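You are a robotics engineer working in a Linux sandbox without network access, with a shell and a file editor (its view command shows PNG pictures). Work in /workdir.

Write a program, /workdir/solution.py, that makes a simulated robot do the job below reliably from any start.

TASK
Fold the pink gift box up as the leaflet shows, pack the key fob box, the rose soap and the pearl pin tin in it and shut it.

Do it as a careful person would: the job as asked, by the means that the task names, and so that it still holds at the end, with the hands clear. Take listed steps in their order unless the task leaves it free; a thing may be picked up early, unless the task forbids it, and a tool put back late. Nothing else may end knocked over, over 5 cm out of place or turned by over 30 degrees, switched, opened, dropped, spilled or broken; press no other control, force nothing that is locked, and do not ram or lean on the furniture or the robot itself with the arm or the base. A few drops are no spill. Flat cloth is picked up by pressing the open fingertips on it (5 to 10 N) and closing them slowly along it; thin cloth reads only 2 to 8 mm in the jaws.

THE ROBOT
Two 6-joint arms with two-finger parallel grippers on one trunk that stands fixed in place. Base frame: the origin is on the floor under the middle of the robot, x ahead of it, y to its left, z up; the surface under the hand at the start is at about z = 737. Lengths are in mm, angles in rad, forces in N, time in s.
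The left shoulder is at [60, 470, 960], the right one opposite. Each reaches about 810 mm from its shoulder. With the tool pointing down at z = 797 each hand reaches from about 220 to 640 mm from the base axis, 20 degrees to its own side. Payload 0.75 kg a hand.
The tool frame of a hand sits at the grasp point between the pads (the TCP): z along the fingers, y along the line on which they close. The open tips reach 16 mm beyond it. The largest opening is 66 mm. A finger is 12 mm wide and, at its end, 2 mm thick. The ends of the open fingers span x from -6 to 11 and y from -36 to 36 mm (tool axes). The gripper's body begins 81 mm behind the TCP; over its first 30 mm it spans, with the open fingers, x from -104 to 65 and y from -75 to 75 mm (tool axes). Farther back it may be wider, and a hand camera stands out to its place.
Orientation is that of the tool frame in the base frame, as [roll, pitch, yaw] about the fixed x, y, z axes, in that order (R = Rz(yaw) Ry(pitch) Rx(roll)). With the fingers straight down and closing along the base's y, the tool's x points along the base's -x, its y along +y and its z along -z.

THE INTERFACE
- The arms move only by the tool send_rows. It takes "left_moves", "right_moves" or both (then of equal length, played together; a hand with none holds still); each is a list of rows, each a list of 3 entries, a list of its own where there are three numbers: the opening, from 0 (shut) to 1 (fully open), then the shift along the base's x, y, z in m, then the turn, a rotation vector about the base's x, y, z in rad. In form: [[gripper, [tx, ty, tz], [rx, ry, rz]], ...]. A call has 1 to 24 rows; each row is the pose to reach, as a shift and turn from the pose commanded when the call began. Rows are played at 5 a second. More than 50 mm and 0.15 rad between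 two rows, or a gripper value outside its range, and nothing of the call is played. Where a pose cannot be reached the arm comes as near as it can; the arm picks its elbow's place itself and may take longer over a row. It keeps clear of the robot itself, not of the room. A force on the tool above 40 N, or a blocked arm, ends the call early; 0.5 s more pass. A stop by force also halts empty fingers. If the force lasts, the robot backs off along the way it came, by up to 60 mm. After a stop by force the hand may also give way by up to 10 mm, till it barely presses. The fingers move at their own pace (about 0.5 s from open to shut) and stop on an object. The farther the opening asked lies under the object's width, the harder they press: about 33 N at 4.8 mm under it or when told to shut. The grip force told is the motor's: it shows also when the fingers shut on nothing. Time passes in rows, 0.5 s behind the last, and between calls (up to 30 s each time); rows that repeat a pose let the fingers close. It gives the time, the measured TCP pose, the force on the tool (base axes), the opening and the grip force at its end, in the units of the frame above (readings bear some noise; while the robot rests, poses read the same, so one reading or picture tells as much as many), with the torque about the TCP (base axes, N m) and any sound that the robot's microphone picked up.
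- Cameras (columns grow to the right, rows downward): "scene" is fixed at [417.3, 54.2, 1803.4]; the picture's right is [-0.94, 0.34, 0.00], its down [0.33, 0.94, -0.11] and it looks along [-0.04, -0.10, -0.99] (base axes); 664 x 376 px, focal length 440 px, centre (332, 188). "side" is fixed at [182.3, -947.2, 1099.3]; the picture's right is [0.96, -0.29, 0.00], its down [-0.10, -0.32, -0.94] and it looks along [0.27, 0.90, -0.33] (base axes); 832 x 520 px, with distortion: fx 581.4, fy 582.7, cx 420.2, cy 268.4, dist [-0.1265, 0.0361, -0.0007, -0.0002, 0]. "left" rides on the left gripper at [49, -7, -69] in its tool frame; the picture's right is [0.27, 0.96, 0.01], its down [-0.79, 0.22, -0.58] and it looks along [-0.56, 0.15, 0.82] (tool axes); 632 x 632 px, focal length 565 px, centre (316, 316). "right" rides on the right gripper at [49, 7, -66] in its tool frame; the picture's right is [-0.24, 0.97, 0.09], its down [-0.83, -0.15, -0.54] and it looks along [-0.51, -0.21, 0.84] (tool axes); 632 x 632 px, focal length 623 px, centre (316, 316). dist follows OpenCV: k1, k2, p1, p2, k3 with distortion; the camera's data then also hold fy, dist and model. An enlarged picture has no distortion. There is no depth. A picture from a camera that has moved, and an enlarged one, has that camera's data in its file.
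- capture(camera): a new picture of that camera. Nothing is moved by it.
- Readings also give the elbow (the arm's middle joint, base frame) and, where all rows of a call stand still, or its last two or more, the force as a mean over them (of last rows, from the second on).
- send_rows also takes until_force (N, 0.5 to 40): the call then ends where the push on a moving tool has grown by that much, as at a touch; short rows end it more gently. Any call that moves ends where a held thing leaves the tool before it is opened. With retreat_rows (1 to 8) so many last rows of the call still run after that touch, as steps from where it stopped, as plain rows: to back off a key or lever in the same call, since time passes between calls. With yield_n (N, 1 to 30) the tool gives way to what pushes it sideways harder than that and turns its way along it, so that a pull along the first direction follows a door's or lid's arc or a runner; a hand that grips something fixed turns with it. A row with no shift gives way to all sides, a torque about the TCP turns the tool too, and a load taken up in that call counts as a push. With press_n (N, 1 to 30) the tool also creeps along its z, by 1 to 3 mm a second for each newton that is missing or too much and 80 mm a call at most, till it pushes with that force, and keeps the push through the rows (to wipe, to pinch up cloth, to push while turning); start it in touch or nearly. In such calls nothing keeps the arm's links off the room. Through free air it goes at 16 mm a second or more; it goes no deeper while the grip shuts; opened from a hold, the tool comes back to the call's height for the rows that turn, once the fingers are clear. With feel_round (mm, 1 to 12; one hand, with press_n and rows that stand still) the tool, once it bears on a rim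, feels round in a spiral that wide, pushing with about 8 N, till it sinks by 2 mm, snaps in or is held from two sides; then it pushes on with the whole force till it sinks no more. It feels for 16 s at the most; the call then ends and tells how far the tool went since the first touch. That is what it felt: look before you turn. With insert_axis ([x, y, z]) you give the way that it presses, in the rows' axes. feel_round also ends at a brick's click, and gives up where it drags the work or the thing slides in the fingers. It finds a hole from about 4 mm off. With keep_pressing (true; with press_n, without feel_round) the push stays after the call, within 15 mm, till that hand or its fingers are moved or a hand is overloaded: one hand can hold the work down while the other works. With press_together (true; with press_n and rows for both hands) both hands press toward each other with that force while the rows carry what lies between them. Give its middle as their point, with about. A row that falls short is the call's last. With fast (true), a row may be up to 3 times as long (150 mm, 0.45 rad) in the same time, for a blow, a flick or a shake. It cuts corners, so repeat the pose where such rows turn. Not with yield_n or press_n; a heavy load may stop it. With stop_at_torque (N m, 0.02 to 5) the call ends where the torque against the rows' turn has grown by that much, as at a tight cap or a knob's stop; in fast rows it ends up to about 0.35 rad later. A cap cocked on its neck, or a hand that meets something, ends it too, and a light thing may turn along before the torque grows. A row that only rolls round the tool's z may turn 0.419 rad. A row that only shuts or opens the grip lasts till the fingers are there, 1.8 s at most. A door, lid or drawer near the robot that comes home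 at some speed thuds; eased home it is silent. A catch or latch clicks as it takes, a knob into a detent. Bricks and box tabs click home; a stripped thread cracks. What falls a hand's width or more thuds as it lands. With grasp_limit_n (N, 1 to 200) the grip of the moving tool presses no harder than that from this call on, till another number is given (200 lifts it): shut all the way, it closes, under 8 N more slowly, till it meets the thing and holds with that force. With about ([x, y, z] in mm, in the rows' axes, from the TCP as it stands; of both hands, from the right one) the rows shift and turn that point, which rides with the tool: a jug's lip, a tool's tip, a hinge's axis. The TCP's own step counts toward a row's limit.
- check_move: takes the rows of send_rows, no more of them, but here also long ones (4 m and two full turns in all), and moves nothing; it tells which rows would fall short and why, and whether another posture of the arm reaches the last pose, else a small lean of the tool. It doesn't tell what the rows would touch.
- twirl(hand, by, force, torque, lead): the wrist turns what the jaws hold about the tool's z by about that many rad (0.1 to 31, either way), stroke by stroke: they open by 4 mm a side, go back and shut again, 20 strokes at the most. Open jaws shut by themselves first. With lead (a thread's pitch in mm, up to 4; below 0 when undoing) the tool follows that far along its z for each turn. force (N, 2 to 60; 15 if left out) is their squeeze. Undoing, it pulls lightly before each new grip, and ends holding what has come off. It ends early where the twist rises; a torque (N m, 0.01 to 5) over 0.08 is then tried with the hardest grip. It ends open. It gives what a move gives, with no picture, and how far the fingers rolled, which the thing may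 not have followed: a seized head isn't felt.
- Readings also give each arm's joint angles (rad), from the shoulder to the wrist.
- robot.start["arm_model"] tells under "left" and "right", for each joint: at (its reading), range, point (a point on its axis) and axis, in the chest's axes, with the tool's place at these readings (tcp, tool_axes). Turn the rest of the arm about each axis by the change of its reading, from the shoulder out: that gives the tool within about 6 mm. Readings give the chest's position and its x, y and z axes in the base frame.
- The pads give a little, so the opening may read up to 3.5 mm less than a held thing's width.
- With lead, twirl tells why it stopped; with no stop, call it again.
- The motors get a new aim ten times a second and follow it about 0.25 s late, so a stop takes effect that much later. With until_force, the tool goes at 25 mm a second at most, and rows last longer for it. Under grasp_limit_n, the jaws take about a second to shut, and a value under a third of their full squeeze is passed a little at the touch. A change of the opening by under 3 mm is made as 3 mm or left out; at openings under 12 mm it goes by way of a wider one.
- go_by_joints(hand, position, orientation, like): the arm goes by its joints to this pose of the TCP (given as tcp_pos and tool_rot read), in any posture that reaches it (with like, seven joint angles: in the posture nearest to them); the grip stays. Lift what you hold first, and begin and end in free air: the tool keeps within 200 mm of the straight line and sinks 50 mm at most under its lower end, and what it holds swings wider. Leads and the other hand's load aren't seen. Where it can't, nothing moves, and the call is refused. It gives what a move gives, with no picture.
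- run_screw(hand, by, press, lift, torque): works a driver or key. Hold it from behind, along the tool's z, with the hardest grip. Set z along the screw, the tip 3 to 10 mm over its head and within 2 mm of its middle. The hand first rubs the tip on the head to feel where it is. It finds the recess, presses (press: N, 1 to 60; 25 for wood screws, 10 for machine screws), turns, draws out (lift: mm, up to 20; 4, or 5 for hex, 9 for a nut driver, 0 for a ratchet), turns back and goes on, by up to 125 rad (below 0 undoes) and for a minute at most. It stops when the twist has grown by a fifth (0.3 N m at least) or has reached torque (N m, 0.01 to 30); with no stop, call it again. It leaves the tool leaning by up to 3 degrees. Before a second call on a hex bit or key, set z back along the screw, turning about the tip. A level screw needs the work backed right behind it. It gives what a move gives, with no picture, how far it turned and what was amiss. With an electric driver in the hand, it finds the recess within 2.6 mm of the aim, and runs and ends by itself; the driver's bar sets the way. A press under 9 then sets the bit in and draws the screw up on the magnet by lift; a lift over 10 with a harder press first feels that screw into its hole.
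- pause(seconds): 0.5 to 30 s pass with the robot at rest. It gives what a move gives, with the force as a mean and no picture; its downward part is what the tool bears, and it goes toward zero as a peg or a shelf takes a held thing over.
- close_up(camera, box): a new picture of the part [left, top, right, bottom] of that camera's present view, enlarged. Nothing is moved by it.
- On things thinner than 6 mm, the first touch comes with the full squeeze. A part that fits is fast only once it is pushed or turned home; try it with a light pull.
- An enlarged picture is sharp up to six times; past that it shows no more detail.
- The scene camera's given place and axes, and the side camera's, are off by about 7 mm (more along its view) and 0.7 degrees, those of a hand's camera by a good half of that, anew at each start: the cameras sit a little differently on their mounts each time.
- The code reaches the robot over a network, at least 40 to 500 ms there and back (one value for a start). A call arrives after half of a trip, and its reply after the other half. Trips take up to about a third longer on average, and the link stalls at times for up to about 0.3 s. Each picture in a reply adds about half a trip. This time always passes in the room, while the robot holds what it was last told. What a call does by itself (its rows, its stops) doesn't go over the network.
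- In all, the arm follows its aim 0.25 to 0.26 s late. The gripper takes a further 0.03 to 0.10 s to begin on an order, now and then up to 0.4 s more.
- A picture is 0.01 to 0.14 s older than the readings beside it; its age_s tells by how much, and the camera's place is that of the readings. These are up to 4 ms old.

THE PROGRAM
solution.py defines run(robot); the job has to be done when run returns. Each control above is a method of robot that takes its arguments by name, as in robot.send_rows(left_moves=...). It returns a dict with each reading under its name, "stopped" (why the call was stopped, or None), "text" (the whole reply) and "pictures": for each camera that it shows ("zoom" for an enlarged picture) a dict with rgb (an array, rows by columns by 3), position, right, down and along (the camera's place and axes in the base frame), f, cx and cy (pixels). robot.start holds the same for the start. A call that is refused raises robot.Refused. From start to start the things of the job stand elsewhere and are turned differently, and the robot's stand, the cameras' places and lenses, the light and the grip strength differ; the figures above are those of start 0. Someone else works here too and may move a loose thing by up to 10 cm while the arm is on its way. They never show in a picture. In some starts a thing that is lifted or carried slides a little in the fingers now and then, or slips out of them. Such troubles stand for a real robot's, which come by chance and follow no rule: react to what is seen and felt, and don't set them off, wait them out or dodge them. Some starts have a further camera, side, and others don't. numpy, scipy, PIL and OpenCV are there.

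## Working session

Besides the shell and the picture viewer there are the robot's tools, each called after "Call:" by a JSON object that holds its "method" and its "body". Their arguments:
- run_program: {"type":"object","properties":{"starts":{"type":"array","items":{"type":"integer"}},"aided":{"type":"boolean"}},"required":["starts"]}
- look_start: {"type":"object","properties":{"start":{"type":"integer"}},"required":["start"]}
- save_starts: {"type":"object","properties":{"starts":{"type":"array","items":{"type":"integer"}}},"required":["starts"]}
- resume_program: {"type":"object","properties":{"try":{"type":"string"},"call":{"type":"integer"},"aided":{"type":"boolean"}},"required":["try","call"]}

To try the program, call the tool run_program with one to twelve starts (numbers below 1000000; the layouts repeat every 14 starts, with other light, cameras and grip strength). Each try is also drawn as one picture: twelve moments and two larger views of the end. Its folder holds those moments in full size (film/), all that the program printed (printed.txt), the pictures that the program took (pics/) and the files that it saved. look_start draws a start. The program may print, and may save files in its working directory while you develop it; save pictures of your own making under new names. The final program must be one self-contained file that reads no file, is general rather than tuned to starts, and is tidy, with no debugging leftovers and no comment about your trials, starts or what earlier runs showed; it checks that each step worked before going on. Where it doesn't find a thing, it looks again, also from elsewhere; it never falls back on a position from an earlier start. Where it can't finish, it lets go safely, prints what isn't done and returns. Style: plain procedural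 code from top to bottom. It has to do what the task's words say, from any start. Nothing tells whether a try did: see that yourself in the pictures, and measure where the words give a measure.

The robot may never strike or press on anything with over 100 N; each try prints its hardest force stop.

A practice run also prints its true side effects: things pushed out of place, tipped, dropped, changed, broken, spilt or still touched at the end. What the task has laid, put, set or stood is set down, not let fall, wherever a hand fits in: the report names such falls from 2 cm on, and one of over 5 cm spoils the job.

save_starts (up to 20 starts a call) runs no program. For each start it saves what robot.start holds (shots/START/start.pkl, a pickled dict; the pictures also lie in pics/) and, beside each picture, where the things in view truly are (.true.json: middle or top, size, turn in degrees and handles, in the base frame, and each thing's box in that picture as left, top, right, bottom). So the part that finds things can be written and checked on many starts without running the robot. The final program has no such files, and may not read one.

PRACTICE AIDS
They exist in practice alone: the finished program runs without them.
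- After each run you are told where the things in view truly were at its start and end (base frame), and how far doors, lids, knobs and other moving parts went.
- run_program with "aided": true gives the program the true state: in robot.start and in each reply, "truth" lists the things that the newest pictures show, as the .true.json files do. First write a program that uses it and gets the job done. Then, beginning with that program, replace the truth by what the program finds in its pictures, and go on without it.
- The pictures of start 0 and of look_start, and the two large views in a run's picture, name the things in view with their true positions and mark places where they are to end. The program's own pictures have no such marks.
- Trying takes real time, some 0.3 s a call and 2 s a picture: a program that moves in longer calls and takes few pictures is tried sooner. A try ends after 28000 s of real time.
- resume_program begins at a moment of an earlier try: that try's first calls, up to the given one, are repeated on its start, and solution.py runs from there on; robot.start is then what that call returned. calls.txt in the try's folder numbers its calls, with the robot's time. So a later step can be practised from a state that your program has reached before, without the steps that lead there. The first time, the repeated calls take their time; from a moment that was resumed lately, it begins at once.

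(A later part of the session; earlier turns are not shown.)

View /workdir/v/a.png

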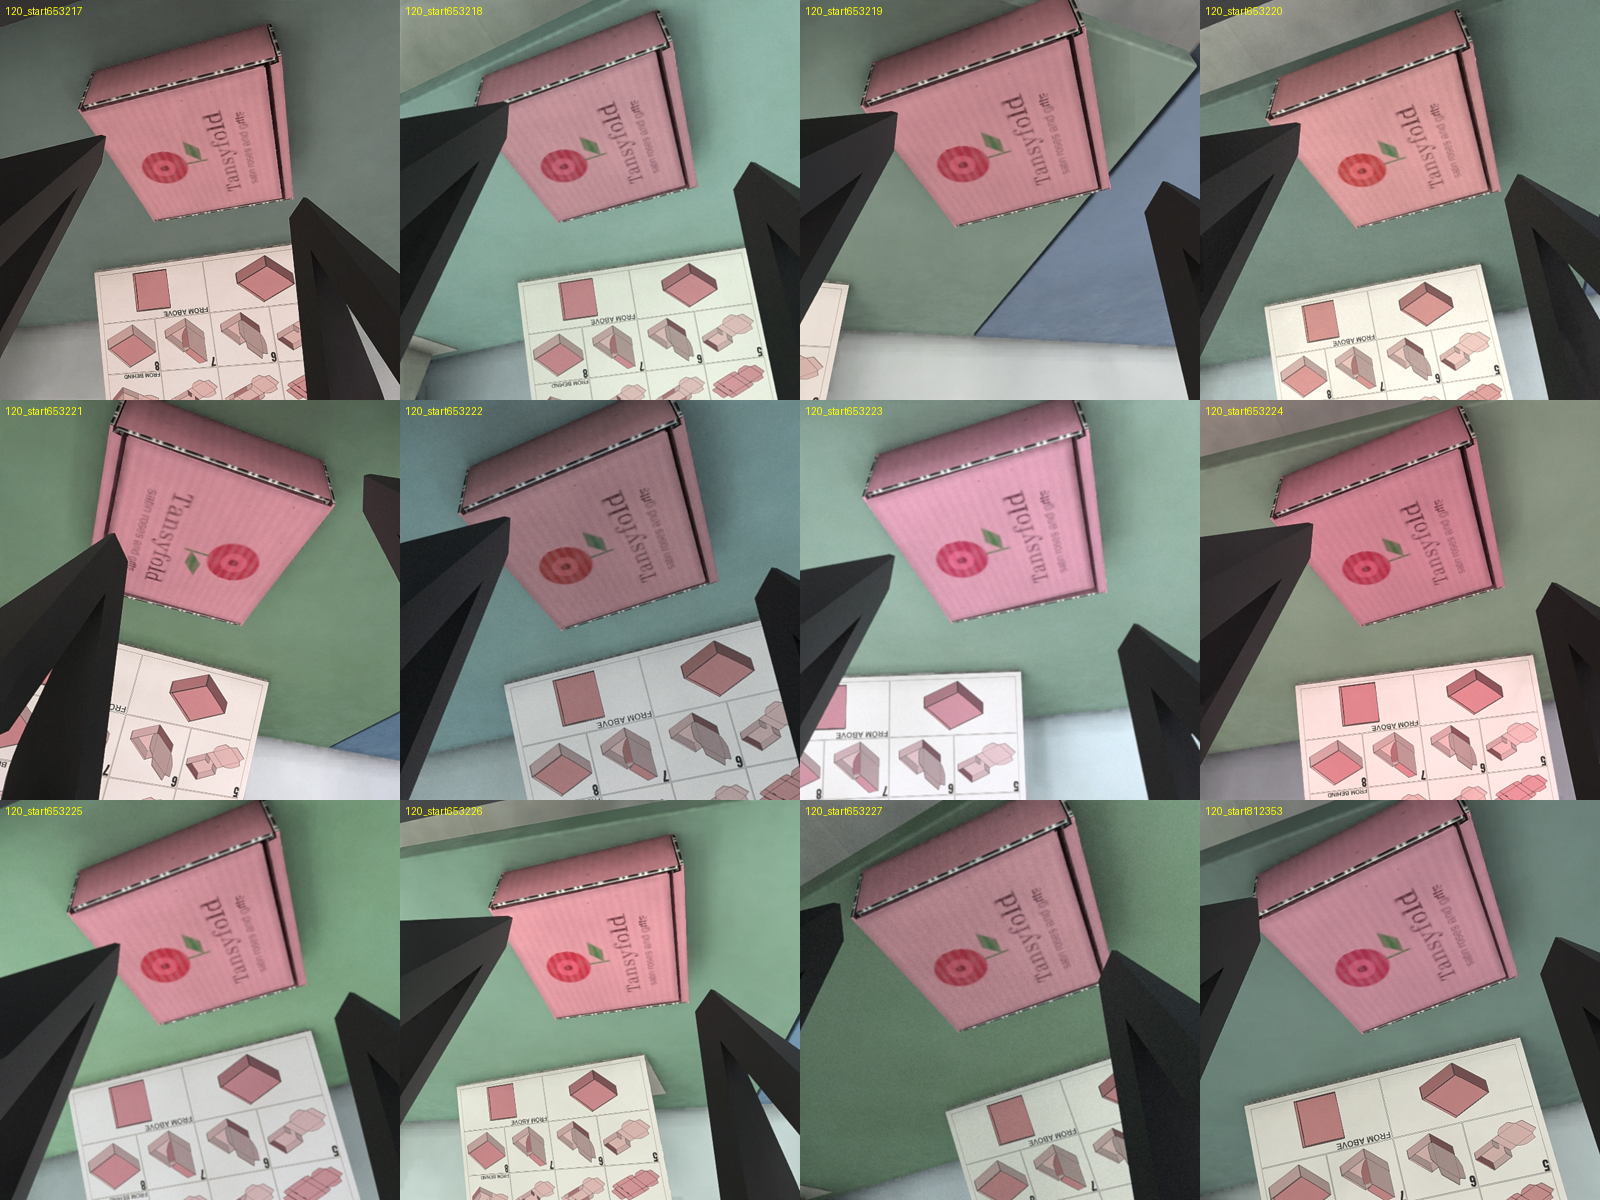

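View /workdir/v/b.png

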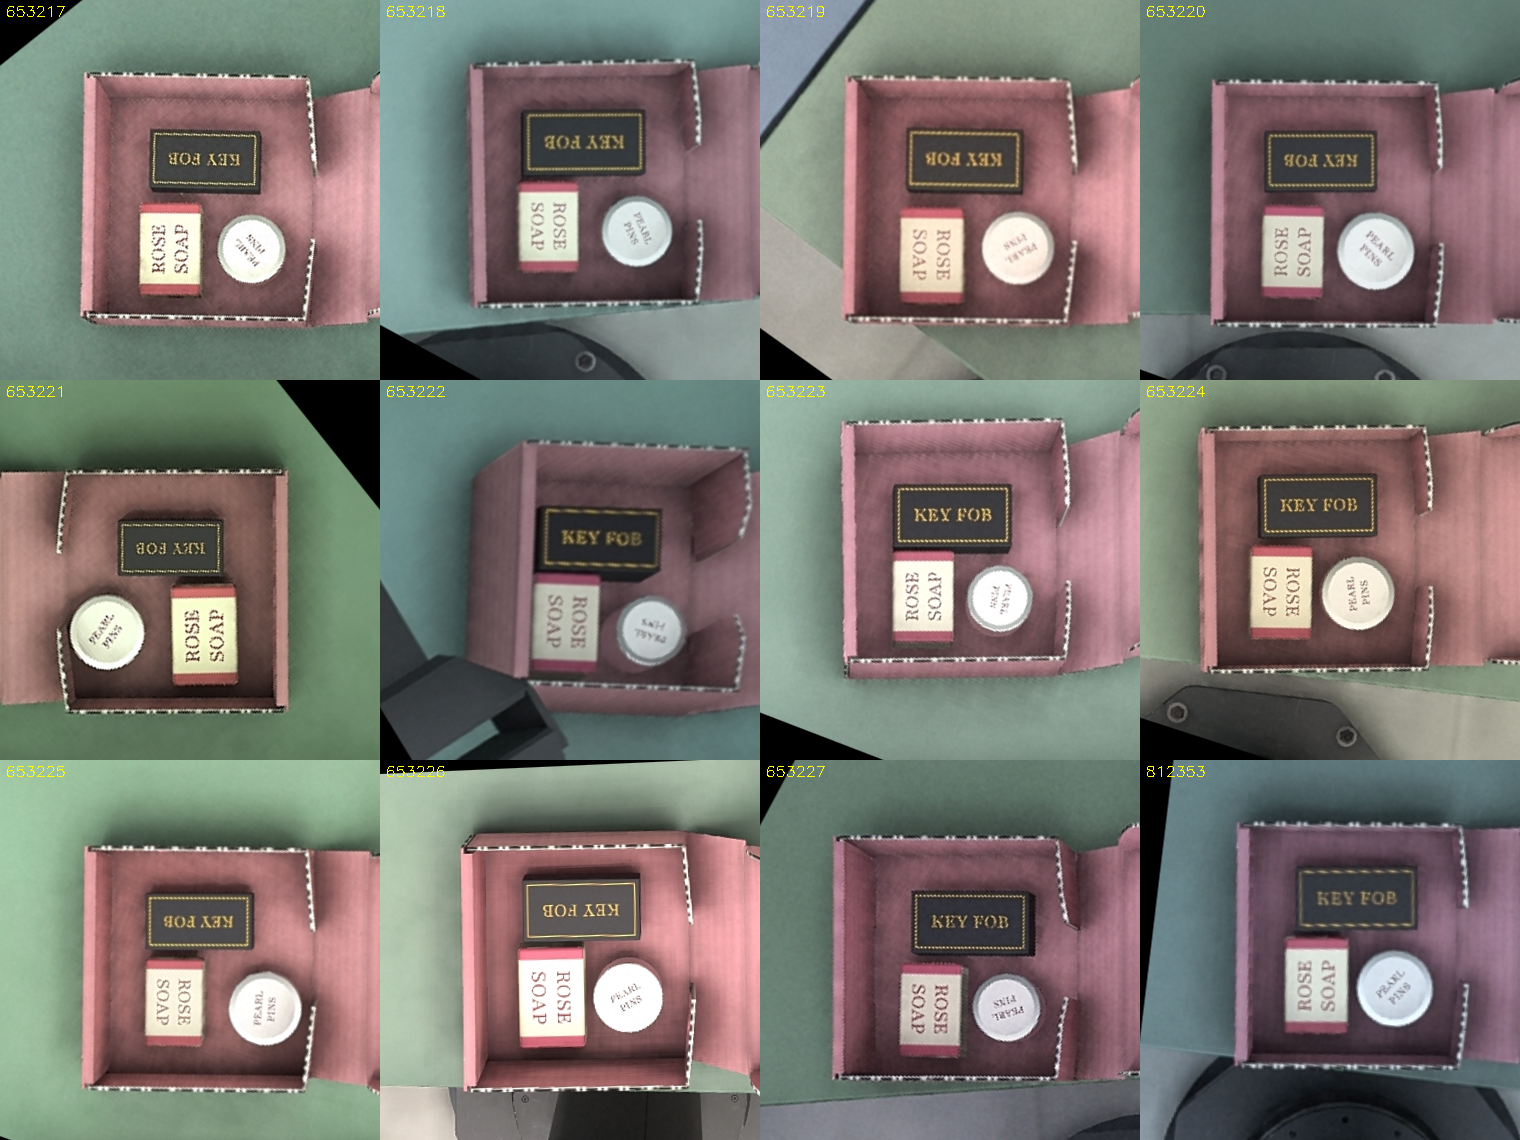

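```bash
cd /workdir && cmp solution.py runs/120_start653227/solution.py && echo same; for d in runs/120_*; do echo -n "${d: -6}: "; ls $d/pics/*.png | xargs -n1 basename | grep -v zoom | awk -F_ '$1+0>48{printf "%d%s ", $1, substr($2,1,1)}'; echo; done; python3 - <<'E'
import cv2,glob,numpy as np
fs=sorted(glob.glob('runs/120_start653222/pics/*.png'))
k=[i for i,f in enumerate(fs) if f.endswith(('left.png','right.png')) and int(f.split('/')[-1][:3])>300][0]
ims=[]
for f in fs[k:k+60]:
    im=cv2.resize(cv2.imread(f),(150,150),interpolation=cv2.INTER_AREA); cv2.putText(im,f.split('/')[-1][:5],(2,12),0,0.45,(0,255,255),1); ims.append(im)
while len(ims)%10: ims.append(ims[0]*0)
cv2.imwrite('v/a.png',np.vstack([np.hstack(ims[i:i+10]) for i in range(0,len(ims),10)]))
E
```

```text
same
653217: 50s 476l 479l 497l 500l 516l 519l 569l 
653218: 50s 52s 58s 61l 64l 486l 489l 506l 509l 527l 530l 579l 
653219: 52s 55r 58r 74s 75s 76s 78l 82l 99s 102r 106r 502l 505l 521s 524r 527r 543r 546r 565r 568r 619l 
653220: 53s 57l 60l 78s 80l 84l 489s 490s 501s 505l 508l 525l 529l 545l 548l 597l 
653221: 54s 56l 60l 76s 80l 83l 490l 493l 513l 516l 538l 541l 546s 548s 549s 558s 560s 561s 584s 586s 588l 591l 604l 607l 658r 
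653222: 49s 54l 57l 59l 62s 67l 70l 72l 77s 82l 85l 87l 92s 97l 99l 102l 123s 128l 130l 133l 137s 142l 144l 146l 574s 579l 581l 583l 586l 589l 605l 609l 624s 629l 631l 633l 637l 640l 690l 
653223: 54s 58l 61l 79s 81l 85l 480l 483l 501l 504l 524l 527l 576l 
653224: 49s 467l 470l 475s 478l 481l 498l 501l 518l 521l 573l 
653225: 51s 55l 58l 67s 69s 71l 75l 473l 476l 494l 497l 513l 516l 565l 
653226: 49s 55s 58l 61l 77s 79l 83l 88s 92s 94l 98l 489l 492l 510l 513l 530l 533l 581l 
653227: 52s 54l 58l 74s 76l 80l 499l 502l 521l 524l 540l 544l 593l 
812353: 433l 436l 452s 454l 457l 471l 474l 491l 494l 545l 
```

View /workdir/v/a.png

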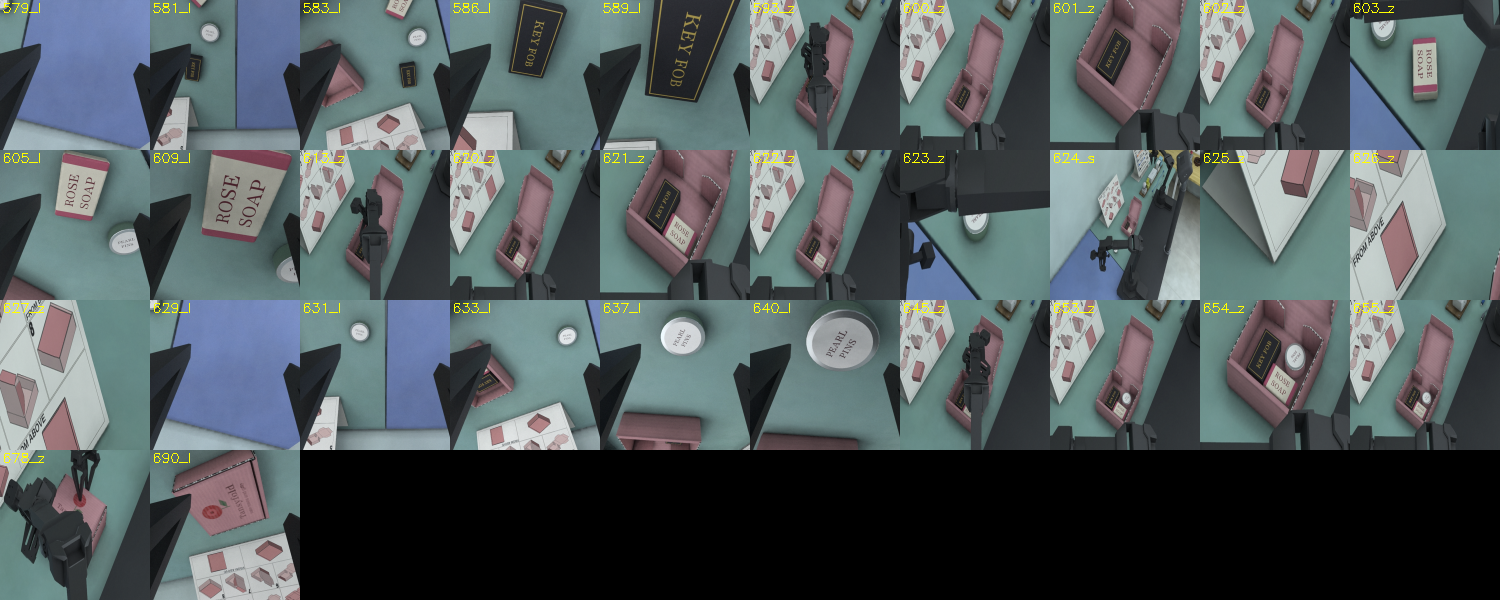

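```bash
cd /workdir && python3 - <<'E'
import cv2,glob,numpy as np
rows=[]
for s,a,b in (('653221',535,560),('653221',561,608),('653224',465,482),('812353',431,458),('653219',500,528)):
    fs=[f for f in sorted(glob.glob('runs/120_start%s/pics/*.png'%s)) if a<=int(f.split('/')[-1][:3])<=b and 'scene' not in f][:10]
    ims=[]
    for f in fs:
        im=cv2.resize(cv2.imread(f),(150,150),interpolation=cv2.INTER_AREA); cv2.putText(im,s[-3:]+' '+f.split('/')[-1][:5],(2,12),0,0.45,(0,255,255),1); ims.append(im)
    while len(ims)<10: ims.append(ims[0]*0)
    rows.append(np.hstack(ims))
cv2.imwrite('v/a.png',np.vstack(rows))
E
```

```text
(no output)
```

View /workdir/v/a.png

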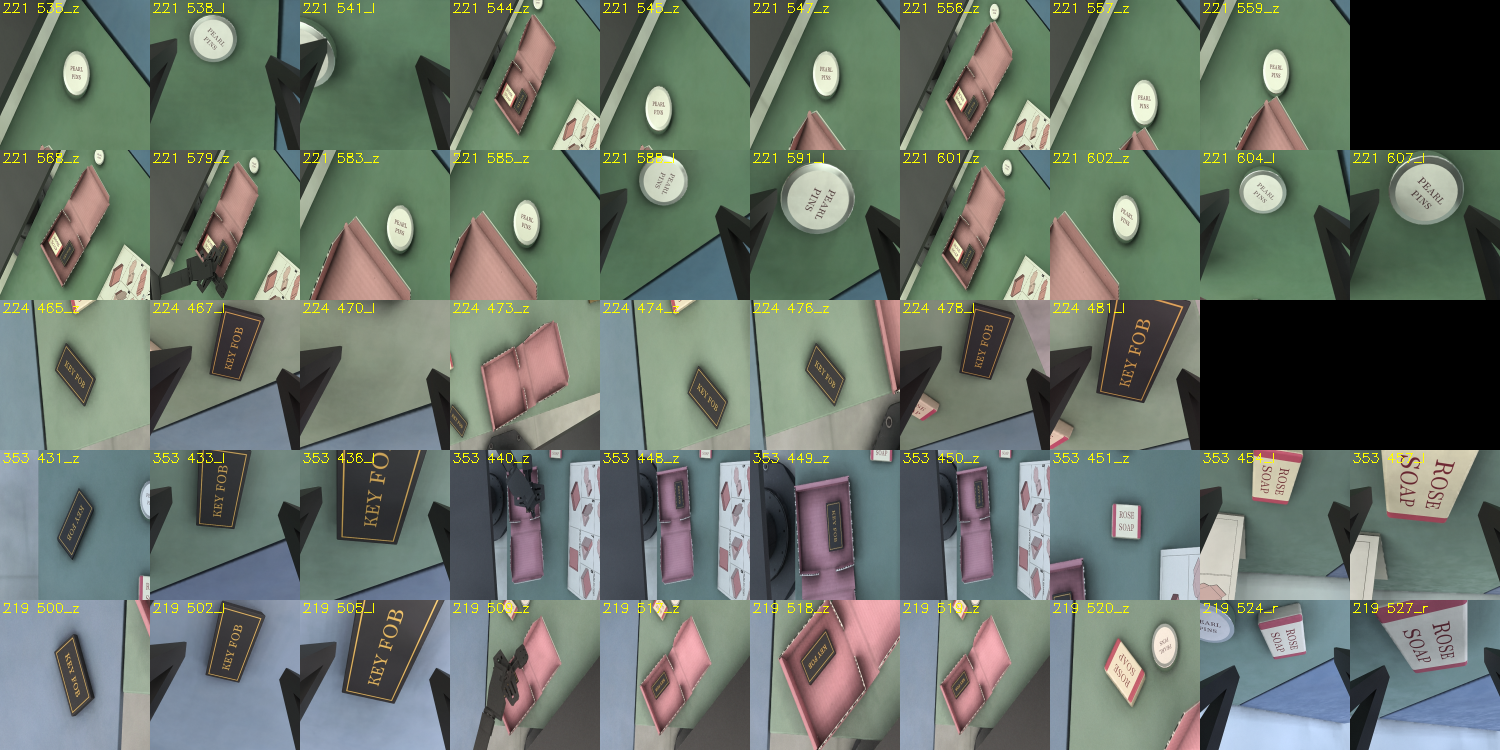

